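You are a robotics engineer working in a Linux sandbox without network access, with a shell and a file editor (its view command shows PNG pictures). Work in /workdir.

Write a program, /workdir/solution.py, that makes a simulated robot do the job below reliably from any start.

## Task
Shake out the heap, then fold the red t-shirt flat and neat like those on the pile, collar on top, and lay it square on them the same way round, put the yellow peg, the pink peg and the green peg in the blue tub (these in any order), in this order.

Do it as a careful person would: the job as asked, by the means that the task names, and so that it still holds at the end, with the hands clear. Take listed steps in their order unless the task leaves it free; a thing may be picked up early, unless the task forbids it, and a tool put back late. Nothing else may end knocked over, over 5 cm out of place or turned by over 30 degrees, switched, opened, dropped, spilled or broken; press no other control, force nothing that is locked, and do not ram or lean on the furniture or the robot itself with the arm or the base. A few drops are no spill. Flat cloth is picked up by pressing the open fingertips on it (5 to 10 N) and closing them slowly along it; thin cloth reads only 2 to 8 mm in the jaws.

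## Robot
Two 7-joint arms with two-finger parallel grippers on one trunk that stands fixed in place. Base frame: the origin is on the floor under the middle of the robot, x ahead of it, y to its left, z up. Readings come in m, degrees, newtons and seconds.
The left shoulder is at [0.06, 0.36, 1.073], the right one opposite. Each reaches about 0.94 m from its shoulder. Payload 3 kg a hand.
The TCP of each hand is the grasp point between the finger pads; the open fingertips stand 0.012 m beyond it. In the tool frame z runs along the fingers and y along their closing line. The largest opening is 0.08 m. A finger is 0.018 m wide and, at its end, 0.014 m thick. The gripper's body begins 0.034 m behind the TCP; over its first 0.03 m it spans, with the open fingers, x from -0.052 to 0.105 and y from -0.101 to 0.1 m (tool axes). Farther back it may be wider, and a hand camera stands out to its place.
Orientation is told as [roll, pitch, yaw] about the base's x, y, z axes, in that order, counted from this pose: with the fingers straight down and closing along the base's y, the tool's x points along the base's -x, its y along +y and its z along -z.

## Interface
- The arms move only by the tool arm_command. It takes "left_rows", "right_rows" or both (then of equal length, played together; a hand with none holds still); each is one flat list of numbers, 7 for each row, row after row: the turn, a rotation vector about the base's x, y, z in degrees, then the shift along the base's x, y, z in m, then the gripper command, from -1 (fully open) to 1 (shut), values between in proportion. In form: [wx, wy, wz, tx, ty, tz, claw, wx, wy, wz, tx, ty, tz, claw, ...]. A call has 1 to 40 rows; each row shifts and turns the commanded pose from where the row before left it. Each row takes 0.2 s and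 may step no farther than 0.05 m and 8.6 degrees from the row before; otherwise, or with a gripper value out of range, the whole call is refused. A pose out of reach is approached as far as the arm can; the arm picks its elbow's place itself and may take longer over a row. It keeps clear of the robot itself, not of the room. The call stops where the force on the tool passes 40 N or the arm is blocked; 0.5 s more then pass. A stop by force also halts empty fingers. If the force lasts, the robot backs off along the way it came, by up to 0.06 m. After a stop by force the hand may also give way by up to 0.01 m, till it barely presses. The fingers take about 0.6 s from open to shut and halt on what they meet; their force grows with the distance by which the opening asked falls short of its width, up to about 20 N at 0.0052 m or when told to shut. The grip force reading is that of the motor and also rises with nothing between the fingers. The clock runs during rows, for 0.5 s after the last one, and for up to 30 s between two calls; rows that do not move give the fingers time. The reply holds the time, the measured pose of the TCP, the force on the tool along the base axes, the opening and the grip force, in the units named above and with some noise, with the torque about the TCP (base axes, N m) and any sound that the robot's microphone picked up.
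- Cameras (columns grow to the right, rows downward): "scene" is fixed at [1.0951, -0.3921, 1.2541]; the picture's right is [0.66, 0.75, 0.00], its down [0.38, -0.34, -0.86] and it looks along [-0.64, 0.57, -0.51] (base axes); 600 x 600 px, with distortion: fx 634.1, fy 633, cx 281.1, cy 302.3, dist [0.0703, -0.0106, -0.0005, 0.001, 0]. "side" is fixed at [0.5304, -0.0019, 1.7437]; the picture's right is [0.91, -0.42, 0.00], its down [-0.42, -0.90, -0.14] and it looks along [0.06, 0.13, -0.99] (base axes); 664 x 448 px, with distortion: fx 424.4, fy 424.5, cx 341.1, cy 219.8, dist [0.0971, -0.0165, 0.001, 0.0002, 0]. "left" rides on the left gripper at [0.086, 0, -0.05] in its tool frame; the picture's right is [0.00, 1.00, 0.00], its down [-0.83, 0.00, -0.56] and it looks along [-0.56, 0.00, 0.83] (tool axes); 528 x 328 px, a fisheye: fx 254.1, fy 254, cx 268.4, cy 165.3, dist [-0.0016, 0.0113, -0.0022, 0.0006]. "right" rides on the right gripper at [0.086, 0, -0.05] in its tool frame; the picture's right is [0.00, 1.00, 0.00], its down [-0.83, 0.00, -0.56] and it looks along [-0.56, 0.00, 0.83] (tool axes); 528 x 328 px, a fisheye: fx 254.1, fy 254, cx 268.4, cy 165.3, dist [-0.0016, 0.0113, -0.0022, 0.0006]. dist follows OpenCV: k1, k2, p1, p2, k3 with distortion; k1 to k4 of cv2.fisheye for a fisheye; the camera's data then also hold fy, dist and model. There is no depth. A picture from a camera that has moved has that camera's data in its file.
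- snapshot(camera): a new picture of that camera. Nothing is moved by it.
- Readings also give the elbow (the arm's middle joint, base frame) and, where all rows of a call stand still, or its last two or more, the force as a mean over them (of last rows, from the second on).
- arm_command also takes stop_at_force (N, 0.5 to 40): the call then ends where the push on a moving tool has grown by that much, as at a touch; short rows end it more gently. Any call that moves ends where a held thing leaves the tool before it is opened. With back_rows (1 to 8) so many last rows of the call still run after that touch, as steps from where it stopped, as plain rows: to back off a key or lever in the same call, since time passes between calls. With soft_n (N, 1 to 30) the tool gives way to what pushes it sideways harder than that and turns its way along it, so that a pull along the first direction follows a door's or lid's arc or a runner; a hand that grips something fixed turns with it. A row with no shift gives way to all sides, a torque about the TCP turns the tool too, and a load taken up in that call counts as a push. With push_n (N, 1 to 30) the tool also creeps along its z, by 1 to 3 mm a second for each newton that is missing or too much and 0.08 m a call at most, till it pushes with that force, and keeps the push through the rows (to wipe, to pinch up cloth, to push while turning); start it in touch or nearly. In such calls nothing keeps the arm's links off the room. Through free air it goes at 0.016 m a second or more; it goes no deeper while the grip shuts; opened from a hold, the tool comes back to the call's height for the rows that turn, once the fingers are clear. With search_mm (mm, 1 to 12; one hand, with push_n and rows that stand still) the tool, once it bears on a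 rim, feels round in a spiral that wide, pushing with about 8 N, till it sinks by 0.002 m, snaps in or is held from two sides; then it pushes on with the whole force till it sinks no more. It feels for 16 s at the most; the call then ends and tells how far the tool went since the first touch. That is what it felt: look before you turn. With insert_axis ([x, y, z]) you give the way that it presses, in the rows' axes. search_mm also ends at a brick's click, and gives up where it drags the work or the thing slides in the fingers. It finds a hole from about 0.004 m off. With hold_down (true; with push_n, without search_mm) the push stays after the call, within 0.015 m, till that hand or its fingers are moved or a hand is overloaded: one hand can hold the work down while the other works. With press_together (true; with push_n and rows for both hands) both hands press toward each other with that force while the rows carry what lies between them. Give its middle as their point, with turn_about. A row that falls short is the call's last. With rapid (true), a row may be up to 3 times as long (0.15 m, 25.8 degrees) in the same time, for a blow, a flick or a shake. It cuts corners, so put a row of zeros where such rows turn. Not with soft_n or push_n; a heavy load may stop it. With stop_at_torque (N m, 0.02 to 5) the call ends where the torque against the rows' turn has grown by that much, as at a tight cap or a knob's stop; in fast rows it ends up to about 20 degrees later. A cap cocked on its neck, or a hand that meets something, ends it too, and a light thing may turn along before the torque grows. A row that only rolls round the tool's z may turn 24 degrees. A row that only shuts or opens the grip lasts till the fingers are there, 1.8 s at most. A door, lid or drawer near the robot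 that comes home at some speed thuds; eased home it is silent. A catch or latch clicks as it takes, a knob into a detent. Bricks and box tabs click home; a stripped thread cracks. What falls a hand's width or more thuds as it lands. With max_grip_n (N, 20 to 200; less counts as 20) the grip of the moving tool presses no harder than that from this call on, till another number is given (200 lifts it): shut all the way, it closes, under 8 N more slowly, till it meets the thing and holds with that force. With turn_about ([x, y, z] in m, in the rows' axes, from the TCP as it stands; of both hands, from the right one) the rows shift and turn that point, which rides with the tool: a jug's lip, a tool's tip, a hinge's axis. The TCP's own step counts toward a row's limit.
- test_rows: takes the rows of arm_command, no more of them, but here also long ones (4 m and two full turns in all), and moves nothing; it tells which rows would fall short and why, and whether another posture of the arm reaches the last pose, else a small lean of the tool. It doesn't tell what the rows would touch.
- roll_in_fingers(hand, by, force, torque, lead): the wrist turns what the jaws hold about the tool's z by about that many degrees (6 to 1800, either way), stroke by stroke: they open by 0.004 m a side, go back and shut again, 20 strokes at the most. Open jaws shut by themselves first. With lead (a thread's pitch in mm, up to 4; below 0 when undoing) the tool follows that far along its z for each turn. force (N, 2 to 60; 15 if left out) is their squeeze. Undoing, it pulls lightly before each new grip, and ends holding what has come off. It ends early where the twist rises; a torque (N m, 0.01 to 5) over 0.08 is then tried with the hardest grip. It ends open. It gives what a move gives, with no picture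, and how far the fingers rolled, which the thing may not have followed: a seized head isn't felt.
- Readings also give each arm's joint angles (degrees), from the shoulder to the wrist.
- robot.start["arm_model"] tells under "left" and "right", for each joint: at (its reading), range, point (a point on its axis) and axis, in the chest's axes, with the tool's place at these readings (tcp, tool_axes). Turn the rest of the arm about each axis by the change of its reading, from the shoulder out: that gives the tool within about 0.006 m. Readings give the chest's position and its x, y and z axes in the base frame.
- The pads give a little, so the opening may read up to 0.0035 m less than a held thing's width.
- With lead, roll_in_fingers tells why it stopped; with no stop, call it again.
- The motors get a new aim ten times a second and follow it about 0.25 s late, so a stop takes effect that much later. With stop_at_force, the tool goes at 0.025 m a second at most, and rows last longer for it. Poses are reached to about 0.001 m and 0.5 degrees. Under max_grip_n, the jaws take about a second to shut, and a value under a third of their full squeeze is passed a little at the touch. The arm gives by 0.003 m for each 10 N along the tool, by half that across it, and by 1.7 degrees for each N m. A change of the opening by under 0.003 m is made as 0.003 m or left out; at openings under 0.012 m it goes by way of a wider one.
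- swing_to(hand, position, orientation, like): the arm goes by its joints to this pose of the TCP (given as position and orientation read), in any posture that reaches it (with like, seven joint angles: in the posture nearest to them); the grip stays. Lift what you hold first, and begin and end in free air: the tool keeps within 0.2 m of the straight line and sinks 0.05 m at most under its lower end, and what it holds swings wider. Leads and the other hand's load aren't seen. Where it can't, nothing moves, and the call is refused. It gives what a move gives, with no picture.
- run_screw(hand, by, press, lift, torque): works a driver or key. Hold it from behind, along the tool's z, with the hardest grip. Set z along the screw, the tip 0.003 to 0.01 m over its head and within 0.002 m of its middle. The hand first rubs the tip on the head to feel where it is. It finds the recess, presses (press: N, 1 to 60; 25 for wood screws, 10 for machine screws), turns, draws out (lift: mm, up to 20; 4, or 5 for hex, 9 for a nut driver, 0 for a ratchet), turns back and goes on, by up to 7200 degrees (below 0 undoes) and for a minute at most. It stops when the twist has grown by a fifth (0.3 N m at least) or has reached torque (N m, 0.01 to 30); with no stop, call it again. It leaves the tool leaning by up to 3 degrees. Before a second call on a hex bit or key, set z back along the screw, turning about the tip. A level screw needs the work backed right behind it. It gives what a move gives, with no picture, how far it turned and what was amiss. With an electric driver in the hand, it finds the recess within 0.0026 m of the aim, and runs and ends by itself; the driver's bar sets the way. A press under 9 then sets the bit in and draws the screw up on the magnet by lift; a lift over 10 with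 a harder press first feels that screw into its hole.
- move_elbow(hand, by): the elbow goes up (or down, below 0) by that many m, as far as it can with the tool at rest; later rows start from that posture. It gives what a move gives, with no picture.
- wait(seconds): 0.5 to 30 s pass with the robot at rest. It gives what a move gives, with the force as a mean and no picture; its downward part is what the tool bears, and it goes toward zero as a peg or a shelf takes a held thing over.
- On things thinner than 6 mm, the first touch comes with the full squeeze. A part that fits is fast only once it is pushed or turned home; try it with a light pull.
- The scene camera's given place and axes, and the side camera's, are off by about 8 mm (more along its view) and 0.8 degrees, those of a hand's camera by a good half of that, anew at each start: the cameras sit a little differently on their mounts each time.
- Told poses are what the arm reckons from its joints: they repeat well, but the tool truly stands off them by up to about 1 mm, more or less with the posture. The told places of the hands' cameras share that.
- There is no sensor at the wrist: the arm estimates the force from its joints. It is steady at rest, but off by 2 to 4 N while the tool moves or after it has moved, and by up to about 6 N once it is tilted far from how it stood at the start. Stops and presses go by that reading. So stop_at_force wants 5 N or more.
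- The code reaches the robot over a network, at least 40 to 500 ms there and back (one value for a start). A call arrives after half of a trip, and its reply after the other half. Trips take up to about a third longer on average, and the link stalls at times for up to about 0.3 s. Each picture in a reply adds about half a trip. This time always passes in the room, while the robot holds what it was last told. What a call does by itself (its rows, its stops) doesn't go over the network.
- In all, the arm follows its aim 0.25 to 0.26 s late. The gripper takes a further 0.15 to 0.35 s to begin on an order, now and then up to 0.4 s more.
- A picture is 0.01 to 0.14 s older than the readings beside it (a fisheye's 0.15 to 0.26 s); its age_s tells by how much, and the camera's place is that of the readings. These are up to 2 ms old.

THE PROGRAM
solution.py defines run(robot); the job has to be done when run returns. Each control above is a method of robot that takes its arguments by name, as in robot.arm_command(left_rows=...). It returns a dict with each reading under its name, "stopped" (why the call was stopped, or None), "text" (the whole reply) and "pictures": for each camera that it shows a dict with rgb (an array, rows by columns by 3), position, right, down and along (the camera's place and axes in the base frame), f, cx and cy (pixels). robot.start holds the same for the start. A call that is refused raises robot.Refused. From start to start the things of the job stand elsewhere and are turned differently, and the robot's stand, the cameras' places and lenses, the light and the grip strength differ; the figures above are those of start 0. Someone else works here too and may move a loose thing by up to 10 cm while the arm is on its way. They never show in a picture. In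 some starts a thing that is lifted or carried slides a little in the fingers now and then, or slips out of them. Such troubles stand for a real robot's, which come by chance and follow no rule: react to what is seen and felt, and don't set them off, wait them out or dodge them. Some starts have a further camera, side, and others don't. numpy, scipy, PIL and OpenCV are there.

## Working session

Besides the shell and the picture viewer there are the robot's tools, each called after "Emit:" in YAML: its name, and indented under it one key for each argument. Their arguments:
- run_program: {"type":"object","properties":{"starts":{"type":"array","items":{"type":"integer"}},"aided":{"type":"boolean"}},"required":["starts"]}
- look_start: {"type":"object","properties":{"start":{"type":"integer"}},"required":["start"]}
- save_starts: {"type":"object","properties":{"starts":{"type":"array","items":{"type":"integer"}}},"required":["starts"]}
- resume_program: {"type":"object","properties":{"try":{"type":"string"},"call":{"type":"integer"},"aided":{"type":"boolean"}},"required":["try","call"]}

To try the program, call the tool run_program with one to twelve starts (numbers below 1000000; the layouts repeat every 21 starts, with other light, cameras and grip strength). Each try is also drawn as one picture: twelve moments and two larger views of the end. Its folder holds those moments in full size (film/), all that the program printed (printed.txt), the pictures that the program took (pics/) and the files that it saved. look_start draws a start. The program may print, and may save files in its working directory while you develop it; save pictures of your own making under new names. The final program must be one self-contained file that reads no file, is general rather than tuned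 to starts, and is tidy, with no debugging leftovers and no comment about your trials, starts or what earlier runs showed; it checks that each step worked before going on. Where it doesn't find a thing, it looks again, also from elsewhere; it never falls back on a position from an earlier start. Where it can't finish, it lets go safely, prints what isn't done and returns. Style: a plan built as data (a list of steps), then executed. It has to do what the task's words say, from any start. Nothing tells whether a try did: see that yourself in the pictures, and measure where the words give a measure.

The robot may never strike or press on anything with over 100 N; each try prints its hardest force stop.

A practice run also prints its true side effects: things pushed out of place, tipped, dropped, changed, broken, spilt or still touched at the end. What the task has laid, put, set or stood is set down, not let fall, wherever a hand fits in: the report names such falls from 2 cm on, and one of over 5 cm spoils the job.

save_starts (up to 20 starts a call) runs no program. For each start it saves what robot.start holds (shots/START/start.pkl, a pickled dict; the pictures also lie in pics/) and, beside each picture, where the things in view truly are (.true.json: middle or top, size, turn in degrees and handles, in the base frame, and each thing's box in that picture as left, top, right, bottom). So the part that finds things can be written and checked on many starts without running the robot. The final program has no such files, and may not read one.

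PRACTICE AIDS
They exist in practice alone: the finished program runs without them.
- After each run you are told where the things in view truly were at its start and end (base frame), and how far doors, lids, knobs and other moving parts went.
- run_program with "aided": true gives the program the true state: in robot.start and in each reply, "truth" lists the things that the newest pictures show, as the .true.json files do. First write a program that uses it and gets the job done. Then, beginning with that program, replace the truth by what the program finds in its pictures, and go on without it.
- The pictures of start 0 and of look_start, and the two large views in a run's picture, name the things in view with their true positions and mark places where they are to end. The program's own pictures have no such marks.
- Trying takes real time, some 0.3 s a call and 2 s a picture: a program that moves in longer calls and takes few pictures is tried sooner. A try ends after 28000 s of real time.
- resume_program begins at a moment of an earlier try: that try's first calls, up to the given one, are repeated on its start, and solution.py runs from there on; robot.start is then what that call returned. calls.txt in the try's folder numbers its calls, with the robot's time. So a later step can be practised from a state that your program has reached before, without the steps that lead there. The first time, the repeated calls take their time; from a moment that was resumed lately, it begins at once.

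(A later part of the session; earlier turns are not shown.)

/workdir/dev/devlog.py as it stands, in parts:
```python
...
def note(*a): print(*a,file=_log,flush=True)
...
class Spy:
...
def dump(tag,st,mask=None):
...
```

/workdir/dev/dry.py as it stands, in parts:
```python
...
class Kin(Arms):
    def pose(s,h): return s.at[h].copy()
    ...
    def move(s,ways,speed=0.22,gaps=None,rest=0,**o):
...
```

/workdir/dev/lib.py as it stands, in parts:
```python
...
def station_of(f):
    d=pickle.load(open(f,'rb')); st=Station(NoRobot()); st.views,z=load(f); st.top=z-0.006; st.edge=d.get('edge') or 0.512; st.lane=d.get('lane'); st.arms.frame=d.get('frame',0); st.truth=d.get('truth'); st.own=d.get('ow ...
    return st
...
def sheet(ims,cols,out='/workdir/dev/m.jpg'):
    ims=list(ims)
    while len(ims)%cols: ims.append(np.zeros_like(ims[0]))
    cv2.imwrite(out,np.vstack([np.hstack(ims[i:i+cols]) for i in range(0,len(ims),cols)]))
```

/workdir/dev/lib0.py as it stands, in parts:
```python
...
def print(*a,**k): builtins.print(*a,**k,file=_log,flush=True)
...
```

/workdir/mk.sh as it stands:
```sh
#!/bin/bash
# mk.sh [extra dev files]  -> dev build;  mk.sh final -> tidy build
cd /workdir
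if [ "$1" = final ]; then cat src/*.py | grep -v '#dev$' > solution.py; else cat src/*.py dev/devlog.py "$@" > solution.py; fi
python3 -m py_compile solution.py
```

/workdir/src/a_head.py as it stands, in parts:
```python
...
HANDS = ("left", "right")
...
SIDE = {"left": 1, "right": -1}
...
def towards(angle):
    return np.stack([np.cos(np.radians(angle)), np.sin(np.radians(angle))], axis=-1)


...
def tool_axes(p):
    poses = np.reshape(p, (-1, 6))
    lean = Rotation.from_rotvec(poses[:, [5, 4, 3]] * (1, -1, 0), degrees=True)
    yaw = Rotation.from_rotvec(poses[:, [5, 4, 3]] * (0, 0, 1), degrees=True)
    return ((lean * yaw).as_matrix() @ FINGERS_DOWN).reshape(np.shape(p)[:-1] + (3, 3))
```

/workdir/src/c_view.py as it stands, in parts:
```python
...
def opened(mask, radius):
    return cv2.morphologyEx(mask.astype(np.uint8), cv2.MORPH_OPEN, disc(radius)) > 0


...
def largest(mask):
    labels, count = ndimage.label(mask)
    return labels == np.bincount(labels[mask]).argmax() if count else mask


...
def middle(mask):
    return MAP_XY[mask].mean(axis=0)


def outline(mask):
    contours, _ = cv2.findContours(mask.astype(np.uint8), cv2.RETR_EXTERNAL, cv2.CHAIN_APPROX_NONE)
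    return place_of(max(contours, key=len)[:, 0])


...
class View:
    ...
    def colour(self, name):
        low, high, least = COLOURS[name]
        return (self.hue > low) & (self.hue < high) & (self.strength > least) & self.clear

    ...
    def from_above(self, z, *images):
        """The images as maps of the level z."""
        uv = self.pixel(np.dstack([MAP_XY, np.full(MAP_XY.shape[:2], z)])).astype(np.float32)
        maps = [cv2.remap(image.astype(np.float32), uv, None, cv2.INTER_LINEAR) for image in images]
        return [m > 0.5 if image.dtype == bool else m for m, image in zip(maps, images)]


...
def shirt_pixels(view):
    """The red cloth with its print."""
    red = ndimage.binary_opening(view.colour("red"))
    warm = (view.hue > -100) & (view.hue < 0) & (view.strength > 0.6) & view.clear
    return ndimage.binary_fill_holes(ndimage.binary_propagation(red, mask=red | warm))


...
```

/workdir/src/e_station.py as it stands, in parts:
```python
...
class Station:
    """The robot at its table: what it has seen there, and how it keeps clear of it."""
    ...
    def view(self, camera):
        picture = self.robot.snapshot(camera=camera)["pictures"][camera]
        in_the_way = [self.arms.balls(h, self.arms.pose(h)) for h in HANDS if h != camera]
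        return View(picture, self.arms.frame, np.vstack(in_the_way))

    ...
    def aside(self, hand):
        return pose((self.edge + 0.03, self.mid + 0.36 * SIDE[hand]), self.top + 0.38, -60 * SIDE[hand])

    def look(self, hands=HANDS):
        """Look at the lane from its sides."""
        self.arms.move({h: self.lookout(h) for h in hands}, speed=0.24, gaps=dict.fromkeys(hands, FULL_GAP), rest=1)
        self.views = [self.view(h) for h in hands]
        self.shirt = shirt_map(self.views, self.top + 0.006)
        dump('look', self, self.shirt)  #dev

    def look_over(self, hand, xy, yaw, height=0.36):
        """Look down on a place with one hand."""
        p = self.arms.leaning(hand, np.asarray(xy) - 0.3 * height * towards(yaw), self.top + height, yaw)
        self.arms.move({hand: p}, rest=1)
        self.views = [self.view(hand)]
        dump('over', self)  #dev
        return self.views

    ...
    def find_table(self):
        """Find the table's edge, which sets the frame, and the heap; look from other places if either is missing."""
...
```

View /workdir/dev/m.jpg

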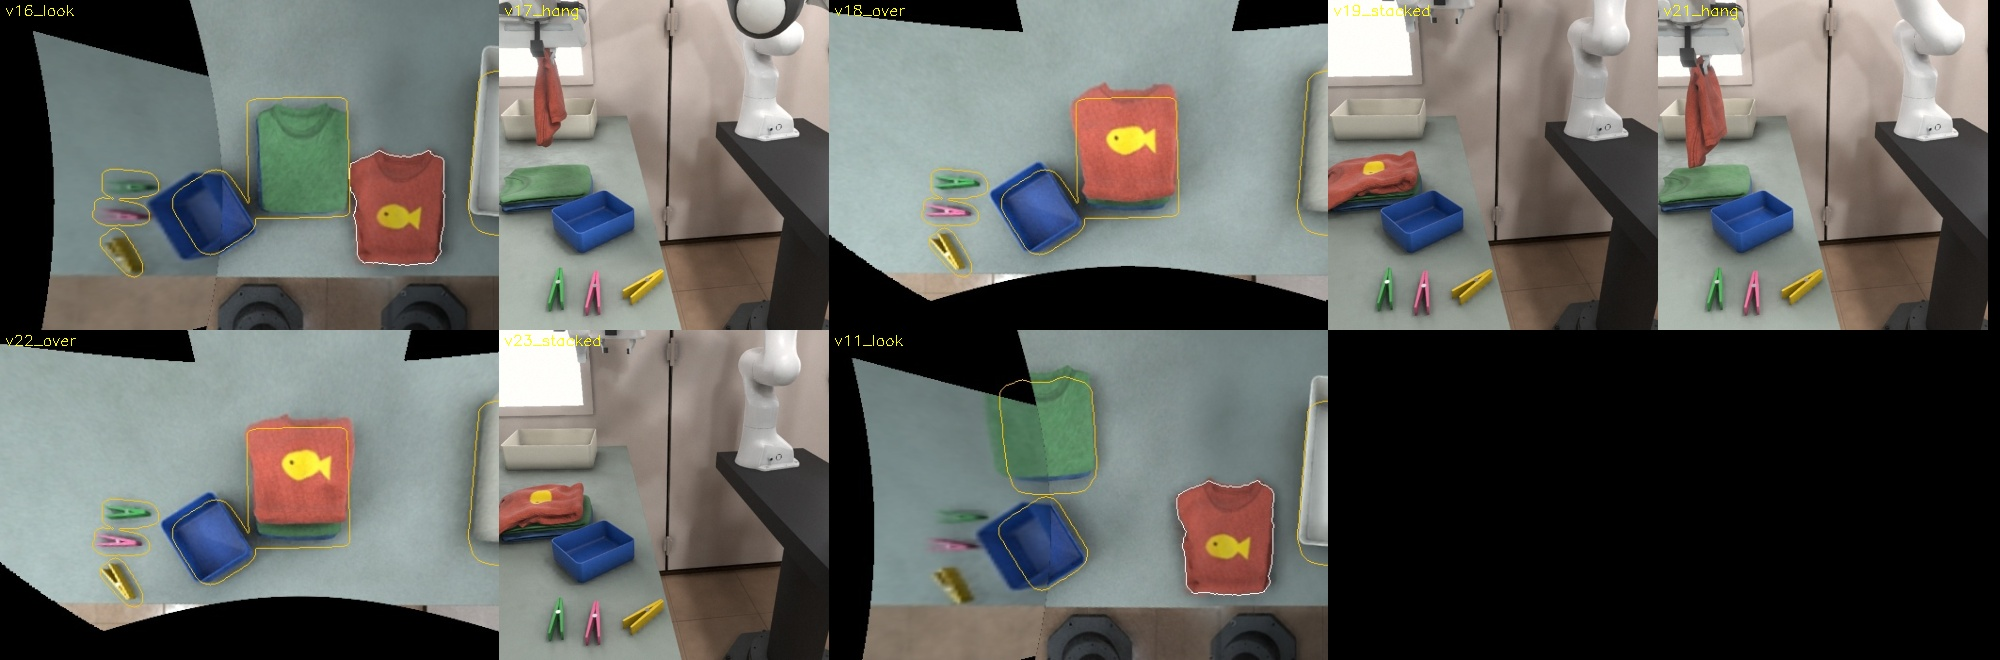

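```bash
cd /workdir && python3 - <<'E'
import re,glob
for d in sorted(glob.glob('runs/04[4-7]_start*')):
    try: L=open(d+'/log.txt').read().split('\n')
    except: continue
    lane=None
    for i,l in enumerate(L):
        if l.startswith('LANE'): lane=l.split(']')[0][5:]
        if l.startswith('STEP spread'):
            prev=[x for x in L[:i] if x.startswith('  #') and ' L[' in x and ' R[' in x][-1]
            H=[x for x in L[:i] if x.startswith('HANG')][-1].split()[1][:5]
            nx=[x for x in L[i:i+12] if x.startswith('TAKE sh') or x.startswith('SETB')]
            Lp=re.findall(r' ([LR])\[([^]]*)\]',prev)
            print(d[5:],lane,H,Lp[0][1],'|',Lp[1][1],'|',re.sub(' +',' ',nx[0])[:70] if nx else '')
E
grep -n -A1 '^LAY\|^FLAT' runs/047_start78/log.txt | grep -v '^--\|DUMP\|PART\|STEP' | sed -E 's/E\[[^]]*\] J\[[^]]*\]//g' | cut -c1-210 | head -50
```

```text
045_start43 [-0.322  0.142 0.385 0.479 0.113 0.78  |  0.604 -0.23   0.78  | SETBACK spread the shirt out the shirt does not lie as this step needs
045_start43 [-0.322  0.146 0.348 0.486 0.117 0.78  |  0.597 -0.192  0.779 | SETBACK spread the shirt out the shirt does not lie as this step needs
045_start43 [-0.324  0.146 0.353 0.485 0.116 0.78  |  0.598 -0.197  0.78  | TAKE shoulder [ 0.7 0.126 0.752 -79.908 2.186 10.546]
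045_start44 [-0.392  0.14  0.452 0.46 0.11 0.78 |  0.608 -0.297  0.78  | SETBACK spread the shirt out the shirt does not lie as this step needs
045_start44 [-0.394  0.138 0.481 0.455 0.108 0.78  |  0.613 -0.325  0.78  | TAKE shoulder [ 0.708 0.049 0.752 -104.487 0. -0. ]
045_start46 [-0.34   0.166 0.466 0.462 0.135 0.781 |  0.614 -0.284  0.78  | TAKE shoulder [ 0.719 0.05 0.753 -93.166 0. -0. ]
045_start46 [-0.336  0.166 0.531 0.45  0.136 0.781 |  0.626 -0.344  0.868 | TAKE shoulder [ 0.749 -0.056 0.753 -72.281 3.044 -9.526]
045_start50 [-0.288  0.216 0.511 0.46  0.187 0.78  |  0.628 -0.276  0.81  | TAKE shoulder [ 0.786 0.05 0.752 -100.703 -1.857 -9.826]
045_start52 [-0.232  0.238 0.442 0.471 0.207 0.78  |  0.617 -0.189  0.781 | TAKE shoulder [ 0.757 0.128 0.752 -65.838 0. 0. ]
045_start54 [-0.352  0.116 0.532 0.451 0.088 0.78  |  0.625 -0.394  0.868 | TAKE shoulder [ 0.746 -0.1 0.753 -60.329 8.91 -15.64 ]
045_start54 [-0.354  0.116 0.385 0.475 0.085 0.781 |  0.601 -0.258  0.781 | SETBACK spread the shirt out the shirt does not lie as this step needs
045_start54 [-0.352  0.116 0.471 0.46  0.086 0.782 |  0.616 -0.339  0.781 | SETBACK spread the shirt out the shirt does not lie as this step needs
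045_start54 [-0.368  0.116 0.493 0.457 0.087 0.781 |  0.619 -0.357  0.869 | TAKE shoulder [ 0.762 -0.07 0.753 -74.678 4.756 -17.36 ]
045_start55 [-0.316  0.222 0.500 0.453 0.193 0.781 |  0.618 -0.26   0.781 | TAKE shoulder [ 0.767 0.059 0.753 -114.971 0. -0. ]
045_start60 [-0.352  0.11  0.503 0.459 0.08  0.78  |  0.625 -0.374  0.868 | TAKE shoulder [ 0.766 -0.092 0.752 -43.872 12.976 -12.475]
045_start61 [-0.276  0.274 0.439 0.463 0.245 0.78  |  0.609 -0.147  0.78  | TAKE shoulder [ 0.742 0.151 0.752 -105.614 0. -0. ]
045_start61 [-0.278  0.274 0.535 0.446 0.247 0.78  |  0.626 -0.238  0.78  | TAKE shoulder [ 0.769 0.086 0.752 -116.478 0. -0. ]
045_start62 [-0.378  0.15  0.525 0.451 0.121 0.78  |  0.624 -0.354  0.81  | TAKE shoulder [ 0.763 -0.026 0.752 -87.232 0.483 -9.988]
045_start62 [-0.376  0.146 0.520 0.453 0.116 0.78  |  0.623 -0.354  0.81  | TAKE shoulder [ 0.775 -0.03 0.752 -70.313 6.064 -16.948]
047_start63 [-0.368  0.082 0.487 0.459 0.053 0.78  |  0.617 -0.387  0.868 | TAKE shoulder [ 0.71 -0.1 0.752 -113.094 3.679 -1.569]
047_start63 [-0.366  0.064 0.527 0.451 0.034 0.78  |  0.624 -0.443  0.869 | SETBACK spread the shirt out the left hand can't get at the shoulder
047_start63 [-0.37   0.062 0.517 0.453 0.032 0.781 |  0.623 -0.435  0.868 | SETBACK spread the shirt out the left hand can't get at the shoulder
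047_start64 [-0.33  0.14 0.439 0.468 0.109 0.78  |  0.61  -0.285  0.78  | SETBACK spread the shirt out the shirt does not lie as this step needs
047_start64 [-0.332  0.142 0.518 0.454 0.11  0.78  |  0.624 -0.358  0.868 | TAKE shoulder [ 0.758 -0.07 0.752 -72.745 5.339 -17.19 ]
047_start64 [-0.33  0.14 0.494 0.459 0.109 0.78  |  0.619 -0.338  0.868 | TAKE shoulder [ 0.761 -0.055 0.752 -73.798 5.022 -17.285]
047_start65 [-0.398  0.136 0.492 0.461 0.106 0.781 |  0.624 -0.338  0.78  | TAKE shoulder [ 0.775 -0.022 0.753 -88.73 0.399 -17.996]
047_start66 [-0.342  0.18  0.508 0.449 0.15  0.78  |  0.614 -0.309  0.811 | TAKE shoulder [ 0.754 0.019 0.752 -108.062 0. -0. ]
047_start67 [-0.334  0.172 0.481 0.464 0.142 0.78  |  0.62  -0.291  0.781 | TAKE shoulder [ 0.786 0.002 0.752 -69.228 3.546 -9.35 ]
047_start68 [-0.23   0.206 0.500 0.46  0.176 0.78  |  0.624 -0.276  0.868 | TAKE shoulder [ 0.757 0.004 0.753 -118.71 0. -0. ]
047_start69 [-0.356  0.146 0.432 0.466 0.117 0.781 |  0.607 -0.271  0.78  | TAKE shoulder [ 0.778 0.045 0.752 -119.059 0. -0. ]
047_start70 [-0.322  0.226 0.483 0.47  0.199 0.78  |  0.63  -0.237  0.78  | TAKE shoulder [ 0.779 0.073 0.752 -113.228 0. -0. ]
047_start71 [-0.298  0.206 0.478 0.461 0.177 0.781 |  0.617 -0.254  0.781 | TAKE shoulder [ 0.774 0.053 0.752 -110.713 0. -0. ]
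047_start73 [-0.232  0.238 0.521 0.454 0.205 0.78  |  0.621 -0.269  0.862 | TAKE shoulder [ 0.753 0.031 0.752 -119.853 0. -0. ]
047_start73 [-0.232  0.24  0.508 0.456 0.207 0.781 |  0.62  -0.254  0.781 | TAKE shoulder [ 0.766 0.06 0.752 -120.66 0. -0. ]
047_start78 [-0.184  0.234 0.516 0.45  0.205 0.78  |  0.62  -0.262  0.868 | TAKE shoulder [ 0.749 0.029 0.753 -118.443 0. -0. ]
047_start78 [-0.184  0.234 0.481 0.457 0.204 0.781 |  0.615 -0.23   0.813 | TAKE shoulder [ 0.768 0.059 0.753 -118.543 0. -0. ]
103:LAY 0.023650000000000754 0.37529999999999997 [-0.184  0.234]
104-  #75 t=190.9 w=1242  L[0.856 0.21  0.772][ 10   8 -89]F[ 0.4 -1.7 -0.4] 4.3mm 8.1N  R[ 0.856 -0.163  0.802][-21  25  85]F[-1.1  3.5 -0.4] 3.3mm 30.7N   
129:LAY 0.022550000000000764 0.3731 [-0.184  0.234]
130-  #91 t=230.6 w=1470  L[0.855 0.209 0.771][  7  -2 -90]F[ 0.  -1.1 -1.1] 4.0mm 7.8N  R[ 0.856 -0.163  0.832][-6 -4 75]F[-0.5  2.8  0.5] 2.6mm 31.5N   
141:FLAT 0.001452 0.3872512935089861 -89.40190584081937 [0.106 0.058]
142-TAKE right [  0.627  -0.152   0.753 -71.945   0.      0.   ] 93.05533653460759
155:LAY 0.023250000000000742 0.37449999999999994 [-0.184  0.234]
156-  #107 t=273.9 w=1716  L[0.856 0.209 0.772][  7  -1 -90]F[-0.9 -2.5  0.2] 3.3mm 30.6N  R[ 0.856 -0.164  0.831][  7   0 -75]F[-0.8  3.  -0.7] 3.0mm 4.1N   
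177:LAY 0.010950000000000765 0.3499 [-0.184  0.234]
178-  #123 t=320.6 w=1975  L[0.856 0.186 0.771][ 10  -2 -90]F[ 1.5 -1.4 -0.9] 3.3mm 10.5N  R[ 0.856 -0.163  0.801][-21  25  85]F[-1.4  3.1  0. ] 4.0mm 6.1N   
217:LAY 0.015150000000000774 0.3583 [-0.184  0.234]
218-  #151 t=376.6 w=2216  L[0.856 0.194 0.77 ][  8  -1 -90]F[-1.5 -3.2  0.4] 4.0mm 30.8N  R[ 0.856 -0.164  0.83 ][  7   0 -75]F[-1.1  3.3  0.6] 3.3mm 8.8N   
239:LAY 0.015300000000000785 0.35860000000000003 [-0.184  0.234]
240-  #167 t=422.5 w=2495  L[0.855 0.194 0.773][  7  -1 -90]F[ 0.6 -2.4 -0.2] 4.0mm 6.3N  R[ 0.856 -0.163  0.83 ][  8   0 -75]F[-0.7  2.  -0.5] 4.0mm 31.3N   
488:LAY 0.012700000000000766 0.3534 [-0.184  0.234]
489-  #361 t=891.3 w=4871  L[0.855 0.189 0.771][ 10  -2 -90]F[-0.5 -1.4  0.2] 4.0mm 6.8N  R[ 0.856 -0.164  0.831][  5  -5 -30]F[-2.7  3.1  2.9] 4.6mm 31.0N   
504:FLAT 0.0014 0.38309289429798127 -92.29667876952398 [0.12  0.065]
505-TAKE right [  0.623  -0.182   0.753 -65.966   7.331 -16.439] 84.03446893344103
518:LAY 0.01815000000000075 0.36429999999999996 [-0.184  0.234]
519-  #377 t=939.3 w=5240  L[0.856 0.199 0.772][  7  -2 -90]F[ 1.1 -0.7 -0.7] 4.0mm 7.1N  R[ 0.856 -0.164  0.831][  7  -2 -60]F[-0.3  2.2  0.2] 2.6mm 7.2N   
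540:LAY 0.02090000000000078 0.3698 [-0.184  0.234]
541-  #393 t=982.0 w=5459  L[0.856 0.205 0.772][  8  -1 -90]F[ 0.1 -1.5 -0.7] 3.3mm 30.8N  R[ 0.855 -0.164  0.83 ][-5 -5 60]F[-1.3  1.3  0.1] 2.6mm 6.8N   
561:FLAT 0.0010919999999999999 0.3735547459129248 -100.41265452750747 [0.105 0.024]
575:FLAT 0.0010919999999999999 0.3735547459129248 -100.41265452750747 [0.105 0.024]
576-TAKE right [ 0.611 -0.114  0.753 92.012 -0.     0.   ] 92.0117310819171
589:LAY 0.011700000000000765 0.3514 [-0.184  0.234]
590-  #421 t=1036.5 w=5751  L[0.855 0.187 0.771][ 10  -2 -90]F[-0.7 -1.1 -0.1] 3.6mm 31.0N  R[ 0.856 -0.163  0.802][-20  25  85]F[-1.6  3.2  0.6] 3.3mm 5.1N   
611:LAY 0.010350000000000775 0.3487 [-0.184  0.234]
612-  #437 t=1075.2 w=5880  L[0.855 0.185 0.771][ 10  -2 -90]F[ 0.9 -2.6  1.6] 2.6mm 31.2N  R[ 0.856 -0.164  0.831][-6 -4 75]F[-1.7  2.9  1.3] 4.3mm 9.4N   
```

```bash
cd /workdir && cat dev/lib.py | head -40; cat > dev/t_mis.py <<'E'
exec(open('/workdir/dev/lib.py').read())
import sys
def job(d):
    out=[]
    for f in sorted(glob.glob(d+'/v*_look.pkl')):
        st=station_of(f)
        if len(st.views)!=2: continue
        z=st.top+0.005
        ms=[largest(opened(v.from_above(z,shirt_pixels(v))[0],0.004)) for v in st.views]
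        if min(map(area,ms))<0.1: continue
        ps=[v.from_above(z,v.colour('yellow'))[0]&m for v,m in zip(st.views,ms)]
        o=[outline(m) for m in ms]
        s='%s %s'%(d[-11:],f.split('/')[-1][:3])
        s+=' collar dy %+.0f hem dy %+.0f near dx %+.0f far dx %+.0f'%tuple(1000*np.array([o[0][:,1].max()-o[1][:,1].max(),o[0][:,1].min()-o[1][:,1].min(),o[0][:,0].min()-o[1][:,0].min(),o[0][:,0].max()-o[1][:,0].max()]))
        if min(map(area,ps))>0.002: s+=' print %s'%np.round(1000*(middle(ps[0])-middle(ps[1])))
        out.append(s)
        if len(out)>=2: break
    return out
from multiprocessing import Pool
with Pool(2) as p:
    for o in p.map(job,sorted(glob.glob('/workdir/runs/04[57]_start*'))): print('\n'.join(o))
E
time python3 dev/t_mis.py
```

```text
import pickle,glob,re,os,time
for _f in sorted(glob.glob('/workdir/src/[a-y]_*.py')): exec(compile(open(_f).read(),_f,'exec'))
np.set_printoptions(precision=3,suppress=True,linewidth=200)
def note(*a): pass
def dump(*a): pass
def truth(*a): pass
def shot(*a): pass
def load(f,frame=0):
    d=pickle.load(open(f,'rb')); vs=[]
    for p,c in zip(d['views'],d['clear']):
        v=View(p,d.get('frame',frame)); v.clear=np.unpackbits(c)[:v.clear.size].reshape(v.clear.shape)>0; vs.append(v)
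    return vs,d['z']
class NoRobot:
    start={h+'_finger_gap':0.08 for h in HANDS}
def station_of(f):
    d=pickle.load(open(f,'rb')); st=Station(NoRobot()); st.views,z=load(f); st.top=z-0.006; st.edge=d.get('edge') or 0.512; st.lane=d.get('lane'); st.arms.frame=d.get('frame',0); st.truth=d.get('truth'); st.own=d.get('own')
    return st
def top(views,z):
    acc=np.zeros((*MAP_XY.shape[:2],3)); W=np.zeros(MAP_XY.shape[:2])+1e-9
    for v in views:
        rgb,c=v.from_above(z,v.picture['rgb'],v.clear); w=c/(np.linalg.norm(MAP_XY-v.position[:2],axis=2)**2+0.05)**6
        acc+=rgb*w[...,None]; W+=w
    return np.ascontiguousarray((acc/W[...,None]).astype(np.uint8)[...,::-1])
def sheet(ims,cols,out='/workdir/dev/m.jpg'):
    ims=list(ims)
    while len(ims)%cols: ims.append(np.zeros_like(ims[0]))
    cv2.imwrite(out,np.vstack([np.hstack(ims[i:i+cols]) for i in range(0,len(ims),cols)]))
045_start43 v22 collar dy -6 hem dy +6 near dx +0 far dx -6
045_start43 v23 collar dy -16 hem dy +0 near dx +4 far dx -6 print [1. 0.]
045_start44 v16 collar dy +8 hem dy +4 near dx -6 far dx +10
045_start44 v17 collar dy +20 hem dy -6 near dx -2 far dx +10 print [ 6. 12.]
045_start46 v08 collar dy +22 hem dy +16 near dx -14 far dx -10
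045_start46 v09 collar dy +20 hem dy +6 near dx -12 far dx -10 print [-9. 19.]
045_start50 v12 collar dy -10 hem dy -18 near dx +4 far dx +10 print [10. -3.]
045_start52 v08 collar dy +0 hem dy +2 near dx -16 far dx -12
045_start52 v09 collar dy +18 hem dy +4 near dx -10 far dx -12 print [-10.  12.]
045_start54 v15 collar dy +14 hem dy +2 near dx -12 far dx -10
045_start54 v16 collar dy +2 hem dy -8 near dx -12 far dx -10 print [-10.   8.]
045_start55 v09 collar dy +12 hem dy +6 near dx -4 far dx -4 print [-5. 10.]
045_start60 v09 collar dy +10 hem dy -8 near dx -8 far dx +6 print [1. 5.]
045_start61 v15 collar dy +6 hem dy +6 near dx -4 far dx -8 print [-7. -0.]
045_start61 v51 collar dy +2 hem dy +8 near dx -4 far dx -8 print [-7. -0.]
045_start62 v09 collar dy +14 hem dy -14 near dx +4 far dx +16
045_start62 v10 collar dy +12 hem dy +2 near dx +4 far dx +14 print [11.  7.]
047_start63 v08 collar dy +6 hem dy -12 near dx -4 far dx -2 print [-4.  3.]
047_start64 v28 collar dy +6 hem dy -6 near dx -18 far dx -8 print [-11.   2.]
047_start65 v08 collar dy +0 hem dy +0 near dx -4 far dx +0 print [-2.  6.]
047_start66 v12 collar dy +8 hem dy -4 near dx -2 far dx +6
047_start66 v13 collar dy +22 hem dy -6 near dx -4 far dx +4 print [ 1. 17.]
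047_start67 v14 collar dy +10 hem dy +4 near dx -2 far dx -2 print [-2.  6.]
047_start68 v09 collar dy +2 hem dy -16 near dx +4 far dx +4 print [6. 0.]
047_start69 v08 collar dy +16 hem dy +0 near dx -8 far dx +0 print [-3. 16.]
047_start69 v09 collar dy +20 hem dy -4 near dx -6 far dx -2
047_start70 v09 collar dy -14 hem dy -22 near dx -4 far dx +4 print [ -0. -15.]
047_start71 v12 collar dy +0 hem dy -20 near dx -2 far dx -8 print [-4. -3.]

047_start73 v11 collar dy -20 hem dy -2 near dx -12 far dx -28
047_start73 v12 collar dy -6 hem dy -2 near dx -14 far dx -26 print [-20.  -2.]
047_start78 v09 collar dy +22 hem dy -26 near dx -14 far dx +0
047_start78 v10 collar dy +8 hem dy +8 near dx -12 far dx -2 print [-3. 16.]
real	0m6.324s
user	0m10.057s
sys	0m1.398s
```

```bash
cd /workdir && cat > dev/t_tex.py <<'E'
exec(open('/workdir/dev/lib.py').read())
import sys
ims=[]
for n in sys.argv[1:]:
    d='/workdir/runs/'+n.replace('_','_start')
    fs=sorted(glob.glob(d+'/v*.pkl'))
    st=station_of(fs[2]); z=st.top
    vs=st.views+station_of(fs[3]).views+station_of(fs[4]).views
    for v in vs:
        g=np.log(v.picture['rgb'].astype(np.float32).mean(axis=2)+8)
        m,c=v.from_above(z,g,v.clear)
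        b=cv2.GaussianBlur(m,(0,0),1.5)-cv2.GaussianBlur(m,(0,0),8)
        ims.append((np.clip(128+b*c*4000,0,255).astype(np.uint8)[50:400,130:630][::-1,::-1]))
sheet(ims,4)
E
python3 dev/t_tex.py 047_78 047_73 047_66 047_70 && echo ok
```

```text
ok
```

View /workdir/dev/m.jpg

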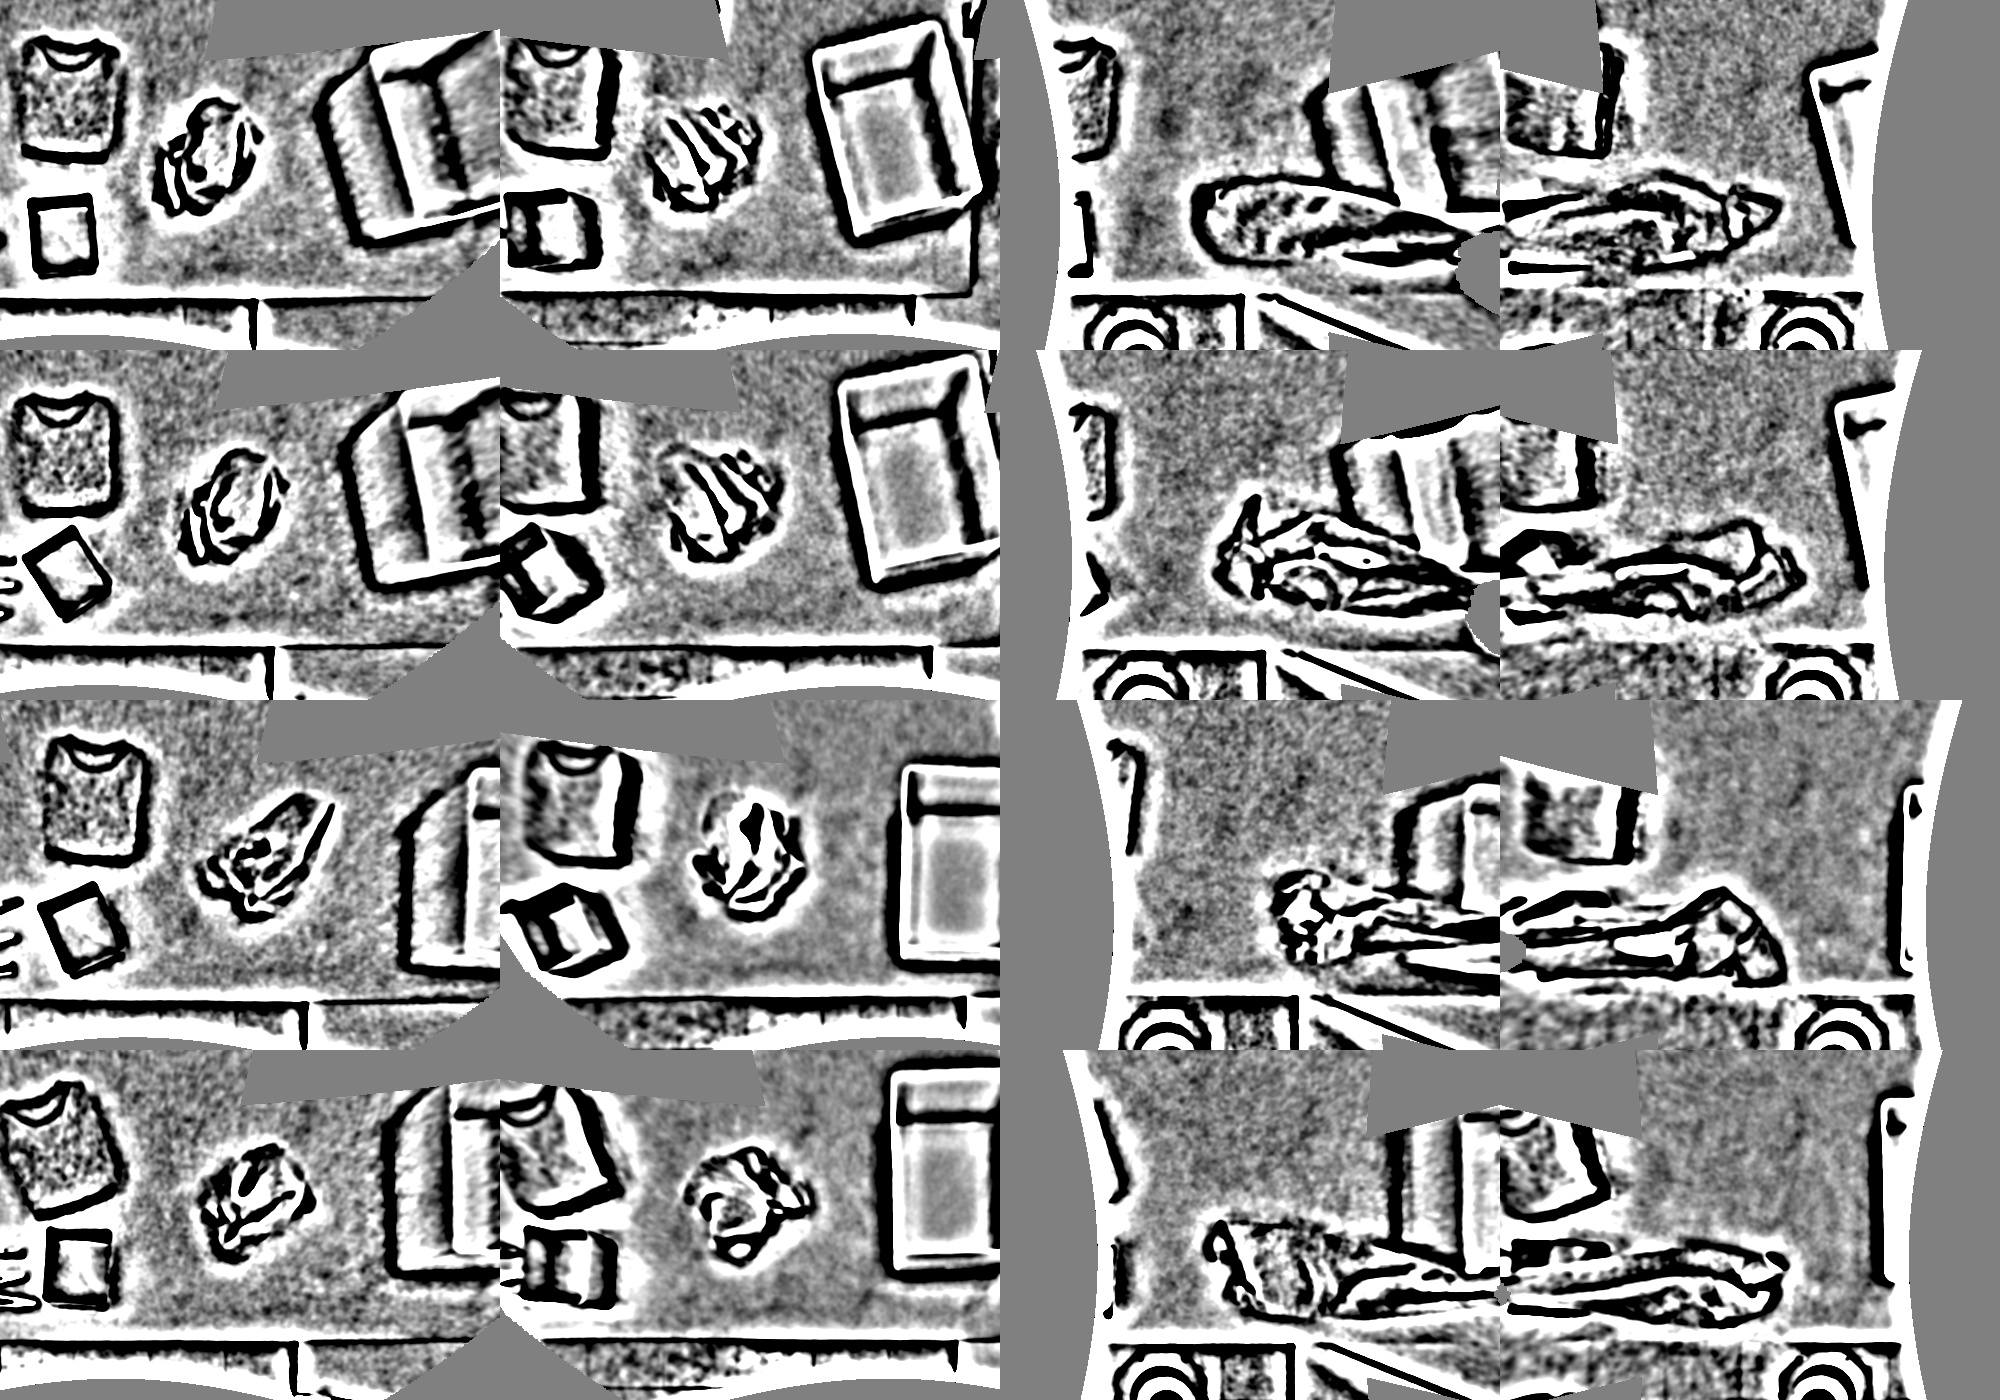

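```bash
cd /workdir && cp -r src old/src_047 && sed -n 1,200p dev/devlog.py | cut -c1-200 | grep -n "def dump" -A22; cat dev/few.py; cat dev/sub.py
cat > dev/calib.py <<'E'


def run(robot):
    robot = Spy(robot)
    st = Station(robot)
    arms = st.arms
    y = st.find_table()[1]
    st.lane = y + np.array([-0.3, 0.3])
    for yaw, roll, pitch in ((-20, 0, 0), (10, 0, 0), (45, 28, 0), (45, -28, 0), (45, 0, 0), (80, 0, 0), (110, 0, 0)):
        ps = {}
        for h in HANDS:
            w = -SIDE[h] * yaw
            p = pose((st.edge, y + 0.4 * SIDE[h]), st.top + 0.48, w, towards(w + 90 * SIDE[h]) * roll + towards(w) * pitch)
            p[:3] -= tool_axes(p) @ (0.086, 0, -0.05)
            ps[h] = p
        try:
            arms.move(ps, rest=1)
        except Trouble as t:
            note('TROUBLE', t)
        st.views = [st.view(h) for h in HANDS]
        dump('cal', st)
    st.look()
    arms.move({"right": st.aside("right")})
    st.look_over("left", (st.edge + 0.12, y + 0.4), 0.0, 0.42)
    st.look_over("left", (st.edge + 0.12, y + 0.4), -90.0, 0.33)
E
./mk.sh dev/calib.py
```

```text
28:def dump(tag,st,mask=None):
29-    _n[0]+=1; name=f'v{_n[0]:02d}_{tag}'; views=st.views; z=st.top+0.006; own=_spy[0].own()
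30-    if own is not None: own=own@turn(st.arms.frame)
31-    note('DUMP',name,'call',_spy[0].n,'' if mask is None else f'area {area(mask):.4f}')
32-    pickle.dump(dict(views=[v.picture for v in views],clear=[np.packbits(v.clear) for v in views],z=z,frame=st.arms.frame,own=own,truth=_spy[0].truth,edge=st.edge,lane=st.lane),open(name+'.pkl','wb'))
33-    acc=np.zeros((*MAP_XY.shape[:2],3)); W=np.zeros(MAP_XY.shape[:2])+1e-9
34-    for v in views:
35-        rgb,c=v.from_above(z,v.picture['rgb'],v.clear); w=c/(np.linalg.norm(MAP_XY-v.position[:2],axis=2)**2+0.05)**6
36-        acc+=rgb*w[...,None]; W+=w
37-    im=np.ascontiguousarray((acc/W[...,None]).astype(np.uint8)[...,::-1])
38-    if mask is not None and mask.any(): cv2.polylines(im,[cell_of(outline(mask)).astype(np.int32)],True,(255,255,255),1)
39-    cv2.drawContours(im,cv2.findContours((st.heights>0).astype(np.uint8),cv2.RETR_LIST,cv2.CHAIN_APPROX_NONE)[0],-1,(0,200,255),1)
40-    if own is not None and mask is not None:
41-        for p in own: cv2.circle(im,tuple(int(x) for x in cell_of(np.array(p))),4,(255,255,0),1)
42-    cv2.imwrite(name+'.jpg',im[50:400,190:720][::-1,::-1])
MOST_SETBACKS=3
def sub(f,a,b,n=1):
    f='/workdir/src/'+f if not f.startswith('/') else f
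    s=open(f).read(); assert s.count(a)>=1,(f,a); open(f,'w').write(s.replace(a,b) if n==0 else s.replace(a,b,n))
def cut(f,a,b,new):
    """replace from the start of a up to (not including) b"""
    f='/workdir/src/'+f; s=open(f).read(); i=s.index(a); k=len(s) if b is None else s.index(b,i+1); open(f,'w').write(s[:i]+new+s[k:])
```

Emit:
run_program:
  starts: [78,73,70,66,63,69,46,52]
  aided: true

```text
start 78: the program ran to its end; ended at 31 s after 32 calls; force stops 0; side effects: none; picture: runs/048_start78/film.png
truly, at the start (base frame, m): small red t-shirt middle [0.773, 0.059, 0.772], its own corners (two of the hem, then the upper outer ends) [[0.694, 0.054, 0.741], [0.766, 0.063, 0.741], [0.822, -0.039, 0.741], [0.718, 0.136, 0.741]], the middle of its top edge [0.857, 0.037, 0.745], 21% lying open; yellow peg middle [0.55, 0.538, 0.749], turned -135.0 degrees; peg tub top [0.621, 0.331, 0.744], turned -85.0 degrees; pink peg middle [0.632, 0.492, 0.749], turned -108.0 degrees; green peg middle [0.686, 0.522, 0.749], turned -86.0 degrees; blue tub middle [0.621, 0.331, 0.765], turned -85.0 degrees; washing basket middle [0.789, -0.318, 0.785], turned 15.0 degrees
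truly, at the end (base frame, m): small red t-shirt middle [0.773, 0.059, 0.772], its own corners (two of the hem, then the upper outer ends) [[0.694, 0.054, 0.741], [0.766, 0.063, 0.741], [0.822, -0.039, 0.741], [0.718, 0.136, 0.741]], the middle of its top edge [0.857, 0.037, 0.745], 21% lying open; yellow peg middle [0.55, 0.538, 0.749], turned -135.0 degrees; peg tub top [0.621, 0.331, 0.744], turned -85.0 degrees; pink peg middle [0.632, 0.492, 0.749], turned -108.0 degrees; green peg middle [0.686, 0.522, 0.749], turned -86.0 degrees; blue tub middle [0.621, 0.331, 0.765], turned -85.0 degrees; washing basket middle [0.789, -0.318, 0.785], turned 15.0 degrees

start 73: the program ran to its end; ended at 33 s after 32 calls; force stops 0; side effects: none; picture: runs/048_start73/film.png
truly, at the start (base frame, m): small red t-shirt middle [0.773, 0.009, 0.772], its own corners (two of the hem, then the upper outer ends) [[0.694, 0.004, 0.741], [0.766, 0.013, 0.741], [0.822, -0.089, 0.741], [0.718, 0.086, 0.741]], the middle of its top edge [0.857, -0.013, 0.745], 21% lying open; yellow peg middle [0.57, 0.49, 0.749], turned -90.0 degrees; peg tub top [0.642, 0.324, 0.744], turned -57.0 degrees; pink peg middle [0.627, 0.47, 0.749], turned -91.0 degrees; green peg middle [0.683, 0.474, 0.749], turned -94.0 degrees; washing basket middle [0.794, -0.364, 0.785], turned 12.0 degrees
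truly, at the end (base frame, m): small red t-shirt middle [0.773, 0.009, 0.772], its own corners (two of the hem, then the upper outer ends) [[0.694, 0.004, 0.741], [0.766, 0.013, 0.741], [0.822, -0.089, 0.741], [0.718, 0.086, 0.741]], the middle of its top edge [0.857, -0.013, 0.745], 21% lying open; yellow peg middle [0.57, 0.49, 0.749], turned -90.0 degrees; peg tub top [0.642, 0.324, 0.744], turned -57.0 degrees; pink peg middle [0.627, 0.47, 0.749], turned -91.0 degrees; green peg middle [0.683, 0.474, 0.749], turned -94.0 degrees; blue tub middle [0.642, 0.324, 0.765], turned -57.0 degrees; folded green t-shirt middle [0.881, 0.332, 0.771], turned -87.0 degrees; folded blue t-shirt middle [0.885, 0.335, 0.75], turned -89.0 degrees; washing basket middle [0.794, -0.364, 0.785], turned 12.0 degrees

start 70: the program ran to its end; ended at 34 s after 32 calls; force stops 0; side effects: none; picture: runs/048_start70/film.png
truly, at the start (base frame, m): small red t-shirt middle [0.77, -0.037, 0.775], its own corners (two of the hem, then the upper outer ends) [[0.777, 0.007, 0.741], [0.797, -0.043, 0.742], [0.779, -0.153, 0.741], [0.712, 0.003, 0.741]], the middle of its top edge [0.769, -0.066, 0.797], 18% lying open; yellow peg middle [0.584, 0.42, 0.749], turned -93.0 degrees; peg tub top [0.641, 0.296, 0.744], turned -94.0 degrees; pink peg middle [0.63, 0.442, 0.749], turned -83.0 degrees; green peg middle [0.684, 0.449, 0.749], turned -96.0 degrees; blue tub middle [0.641, 0.296, 0.765], turned -94.0 degrees
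truly, at the end (base frame, m): small red t-shirt middle [0.77, -0.037, 0.775], its own corners (two of the hem, then the upper outer ends) [[0.777, 0.007, 0.741], [0.797, -0.043, 0.742], [0.779, -0.153, 0.741], [0.712, 0.003, 0.741]], the middle of its top edge [0.769, -0.066, 0.797], 18% lying open; yellow peg middle [0.584, 0.42, 0.749], turned -93.0 degrees; peg tub top [0.641, 0.296, 0.744], turned -94.0 degrees; pink peg middle [0.63, 0.442, 0.749], turned -83.0 degrees; green peg middle [0.684, 0.449, 0.749], turned -96.0 degrees; blue tub middle [0.641, 0.296, 0.765], turned -94.0 degrees; folded green t-shirt middle [0.874, 0.338, 0.771], turned -69.0 degrees; folded blue t-shirt middle [0.875, 0.34, 0.75], turned -71.0 degrees; washing basket middle [0.797, -0.43, 0.785], turned 1.0 degrees

start 66: the program ran to its end; ended at 33 s after 32 calls; force stops 0; side effects: none; picture: runs/048_start66/film.png
truly, at the start (base frame, m): small red t-shirt middle [0.77, -0.063, 0.775], its own corners (two of the hem, then the upper outer ends) [[0.763, -0.107, 0.741], [0.743, -0.057, 0.742], [0.76, 0.053, 0.741], [0.828, -0.103, 0.741]], the middle of its top edge [0.771, -0.033, 0.796], 18% lying open; yellow peg middle [0.561, 0.465, 0.749], turned 102.0 degrees; peg tub top [0.635, 0.287, 0.744], turned -67.0 degrees; pink peg middle [0.621, 0.459, 0.749], turned -80.0 degrees; green peg middle [0.69, 0.451, 0.749], turned -70.0 degrees; blue tub middle [0.635, 0.287, 0.765], turned -67.0 degrees
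truly, at the end (base frame, m): small red t-shirt middle [0.77, -0.063, 0.775], its own corners (two of the hem, then the upper outer ends) [[0.763, -0.107, 0.741], [0.743, -0.057, 0.742], [0.76, 0.053, 0.741], [0.828, -0.103, 0.741]], the middle of its top edge [0.771, -0.033, 0.796], 18% lying open; yellow peg middle [0.561, 0.465, 0.749], turned 102.0 degrees; peg tub top [0.635, 0.287, 0.744], turned -67.0 degrees; pink peg middle [0.621, 0.459, 0.749], turned -80.0 degrees; green peg middle [0.69, 0.451, 0.749], turned -70.0 degrees; blue tub middle [0.635, 0.287, 0.765], turned -67.0 degrees; washing basket middle [0.726, -0.458, 0.785], turned -2.0 degrees; folded green t-shirt middle [0.889, 0.269, 0.771], turned -95.0 degrees; folded blue t-shirt middle [0.89, 0.266, 0.75], turned -97.0 degrees

start 63: the program ran to its end; ended at 43 s after 32 calls; force stops 0; side effects: none; picture: runs/048_start63/film.png
truly, at the start (base frame, m): small red t-shirt middle [0.77, -0.113, 0.775], its own corners (two of the hem, then the upper outer ends) [[0.763, -0.157, 0.741], [0.743, -0.107, 0.742], [0.76, 0.003, 0.741], [0.828, -0.153, 0.741]], the middle of its top edge [0.771, -0.083, 0.796], 18% lying open; yellow peg middle [0.555, 0.381, 0.749], turned -144.0 degrees; peg tub top [0.643, 0.187, 0.744], turned -58.0 degrees; pink peg middle [0.641, 0.384, 0.749], turned -94.0 degrees; green peg middle [0.702, 0.365, 0.749], turned -90.0 degrees; blue tub middle [0.643, 0.187, 0.765], turned -58.0 degrees
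truly, at the end (base frame, m): small red t-shirt middle [0.77, -0.113, 0.775], its own corners (two of the hem, then the upper outer ends) [[0.763, -0.157, 0.741], [0.743, -0.107, 0.742], [0.76, 0.003, 0.741], [0.828, -0.153, 0.741]], the middle of its top edge [0.771, -0.083, 0.796], 18% lying open; yellow peg middle [0.555, 0.381, 0.749], turned -144.0 degrees; peg tub top [0.643, 0.187, 0.744], turned -58.0 degrees; pink peg middle [0.641, 0.384, 0.749], turned -94.0 degrees; green peg middle [0.702, 0.365, 0.749], turned -90.0 degrees; blue tub middle [0.643, 0.187, 0.765], turned -58.0 degrees; washing basket middle [0.791, -0.487, 0.785], turned -5.0 degrees

start 69: the program ran to its end; ended at 34 s after 32 calls; force stops 0; side effects: none; picture: runs/048_start69/film.png
truly, at the start (base frame, m): small red t-shirt middle [0.767, -0.109, 0.772], its own corners (two of the hem, then the upper outer ends) [[0.846, -0.105, 0.741], [0.774, -0.114, 0.741], [0.718, -0.011, 0.741], [0.822, -0.186, 0.741]], the middle of its top edge [0.683, -0.087, 0.745], 20% lying open; yellow peg middle [0.555, 0.422, 0.749], turned -33.0 degrees; peg tub top [0.606, 0.209, 0.744], turned -86.0 degrees; pink peg middle [0.634, 0.337, 0.749], turned -102.0 degrees; green peg middle [0.705, 0.384, 0.749], turned -111.0 degrees; blue tub middle [0.606, 0.209, 0.765], turned -86.0 degrees
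truly, at the end (base frame, m): small red t-shirt middle [0.767, -0.109, 0.772], its own corners (two of the hem, then the upper outer ends) [[0.846, -0.105, 0.741], [0.774, -0.114, 0.741], [0.718, -0.011, 0.741], [0.822, -0.186, 0.741]], the middle of its top edge [0.683, -0.087, 0.745], 20% lying open; yellow peg middle [0.555, 0.422, 0.749], turned -33.0 degrees; peg tub top [0.606, 0.209, 0.744], turned -86.0 degrees; pink peg middle [0.634, 0.337, 0.749], turned -102.0 degrees; green peg middle [0.705, 0.384, 0.749], turned -111.0 degrees; blue tub middle [0.606, 0.209, 0.765], turned -86.0 degrees; washing basket middle [0.726, -0.488, 0.785], turned -11.0 degrees; folded green t-shirt middle [0.88, 0.265, 0.771], turned -88.0 degrees; folded blue t-shirt middle [0.883, 0.267, 0.75], turned -90.0 degrees

start 46: the program ran to its end; ended at 36 s after 33 calls; force stops 0; side effects: none; picture: runs/048_start46/film.png
truly, at the start (base frame, m): small red t-shirt middle [0.773, -0.041, 0.772], its own corners (two of the hem, then the upper outer ends) [[0.694, -0.046, 0.741], [0.766, -0.037, 0.741], [0.822, -0.139, 0.741], [0.718, 0.036, 0.741]], the middle of its top edge [0.857, -0.063, 0.745], 21% lying open; yellow peg middle [0.564, 0.46, 0.749], turned -70.0 degrees; peg tub top [0.62, 0.277, 0.744], turned -76.0 degrees; pink peg middle [0.629, 0.464, 0.749], turned -107.0 degrees; green peg middle [0.702, 0.442, 0.749], turned -91.0 degrees; blue tub middle [0.62, 0.277, 0.765], turned -76.0 degrees
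truly, at the end (base frame, m): small red t-shirt middle [0.773, -0.041, 0.772], its own corners (two of the hem, then the upper outer ends) [[0.694, -0.046, 0.741], [0.766, -0.037, 0.741], [0.822, -0.139, 0.741], [0.718, 0.036, 0.741]], the middle of its top edge [0.857, -0.063, 0.745], 21% lying open; yellow peg middle [0.564, 0.46, 0.749], turned -70.0 degrees; peg tub top [0.62, 0.277, 0.744], turned -76.0 degrees; pink peg middle [0.629, 0.464, 0.749], turned -107.0 degrees; green peg middle [0.702, 0.442, 0.749], turned -91.0 degrees; blue tub middle [0.62, 0.277, 0.765], turned -76.0 degrees; folded green t-shirt middle [0.871, 0.268, 0.771], turned -80.0 degrees; folded blue t-shirt middle [0.874, 0.275, 0.75], turned -81.0 degrees; washing basket middle [0.804, -0.445, 0.785], turned 0.0 degrees

start 52: the program ran to its end; ended at 31 s after 32 calls; force stops 0; side effects: none; picture: runs/048_start52/film.png
truly, at the start (base frame, m): small red t-shirt middle [0.773, 0.009, 0.772], its own corners (two of the hem, then the upper outer ends) [[0.694, 0.004, 0.741], [0.766, 0.013, 0.741], [0.822, -0.089, 0.741], [0.718, 0.086, 0.741]], the middle of its top edge [0.857, -0.013, 0.745], 21% lying open; yellow peg middle [0.57, 0.49, 0.749], turned -90.0 degrees; peg tub top [0.642, 0.324, 0.744], turned -57.0 degrees; pink peg middle [0.627, 0.47, 0.749], turned -91.0 degrees; green peg middle [0.683, 0.474, 0.749], turned -94.0 degrees; blue tub middle [0.642, 0.324, 0.765], turned -57.0 degrees
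truly, at the end (base frame, m): small red t-shirt middle [0.773, 0.009, 0.772], its own corners (two of the hem, then the upper outer ends) [[0.694, 0.004, 0.741], [0.766, 0.013, 0.741], [0.822, -0.089, 0.741], [0.718, 0.086, 0.741]], the middle of its top edge [0.857, -0.013, 0.745], 21% lying open; yellow peg middle [0.57, 0.49, 0.749], turned -90.0 degrees; peg tub top [0.642, 0.324, 0.744], turned -57.0 degrees; pink peg middle [0.627, 0.47, 0.749], turned -91.0 degrees; green peg middle [0.683, 0.474, 0.749], turned -94.0 degrees; blue tub middle [0.642, 0.324, 0.765], turned -57.0 degrees; folded green t-shirt middle [0.881, 0.332, 0.771], turned -87.0 degrees; washing basket middle [0.794, -0.364, 0.785], turned 12.0 degrees; folded blue t-shirt middle [0.885, 0.335, 0.75], turned -89.0 degrees
```

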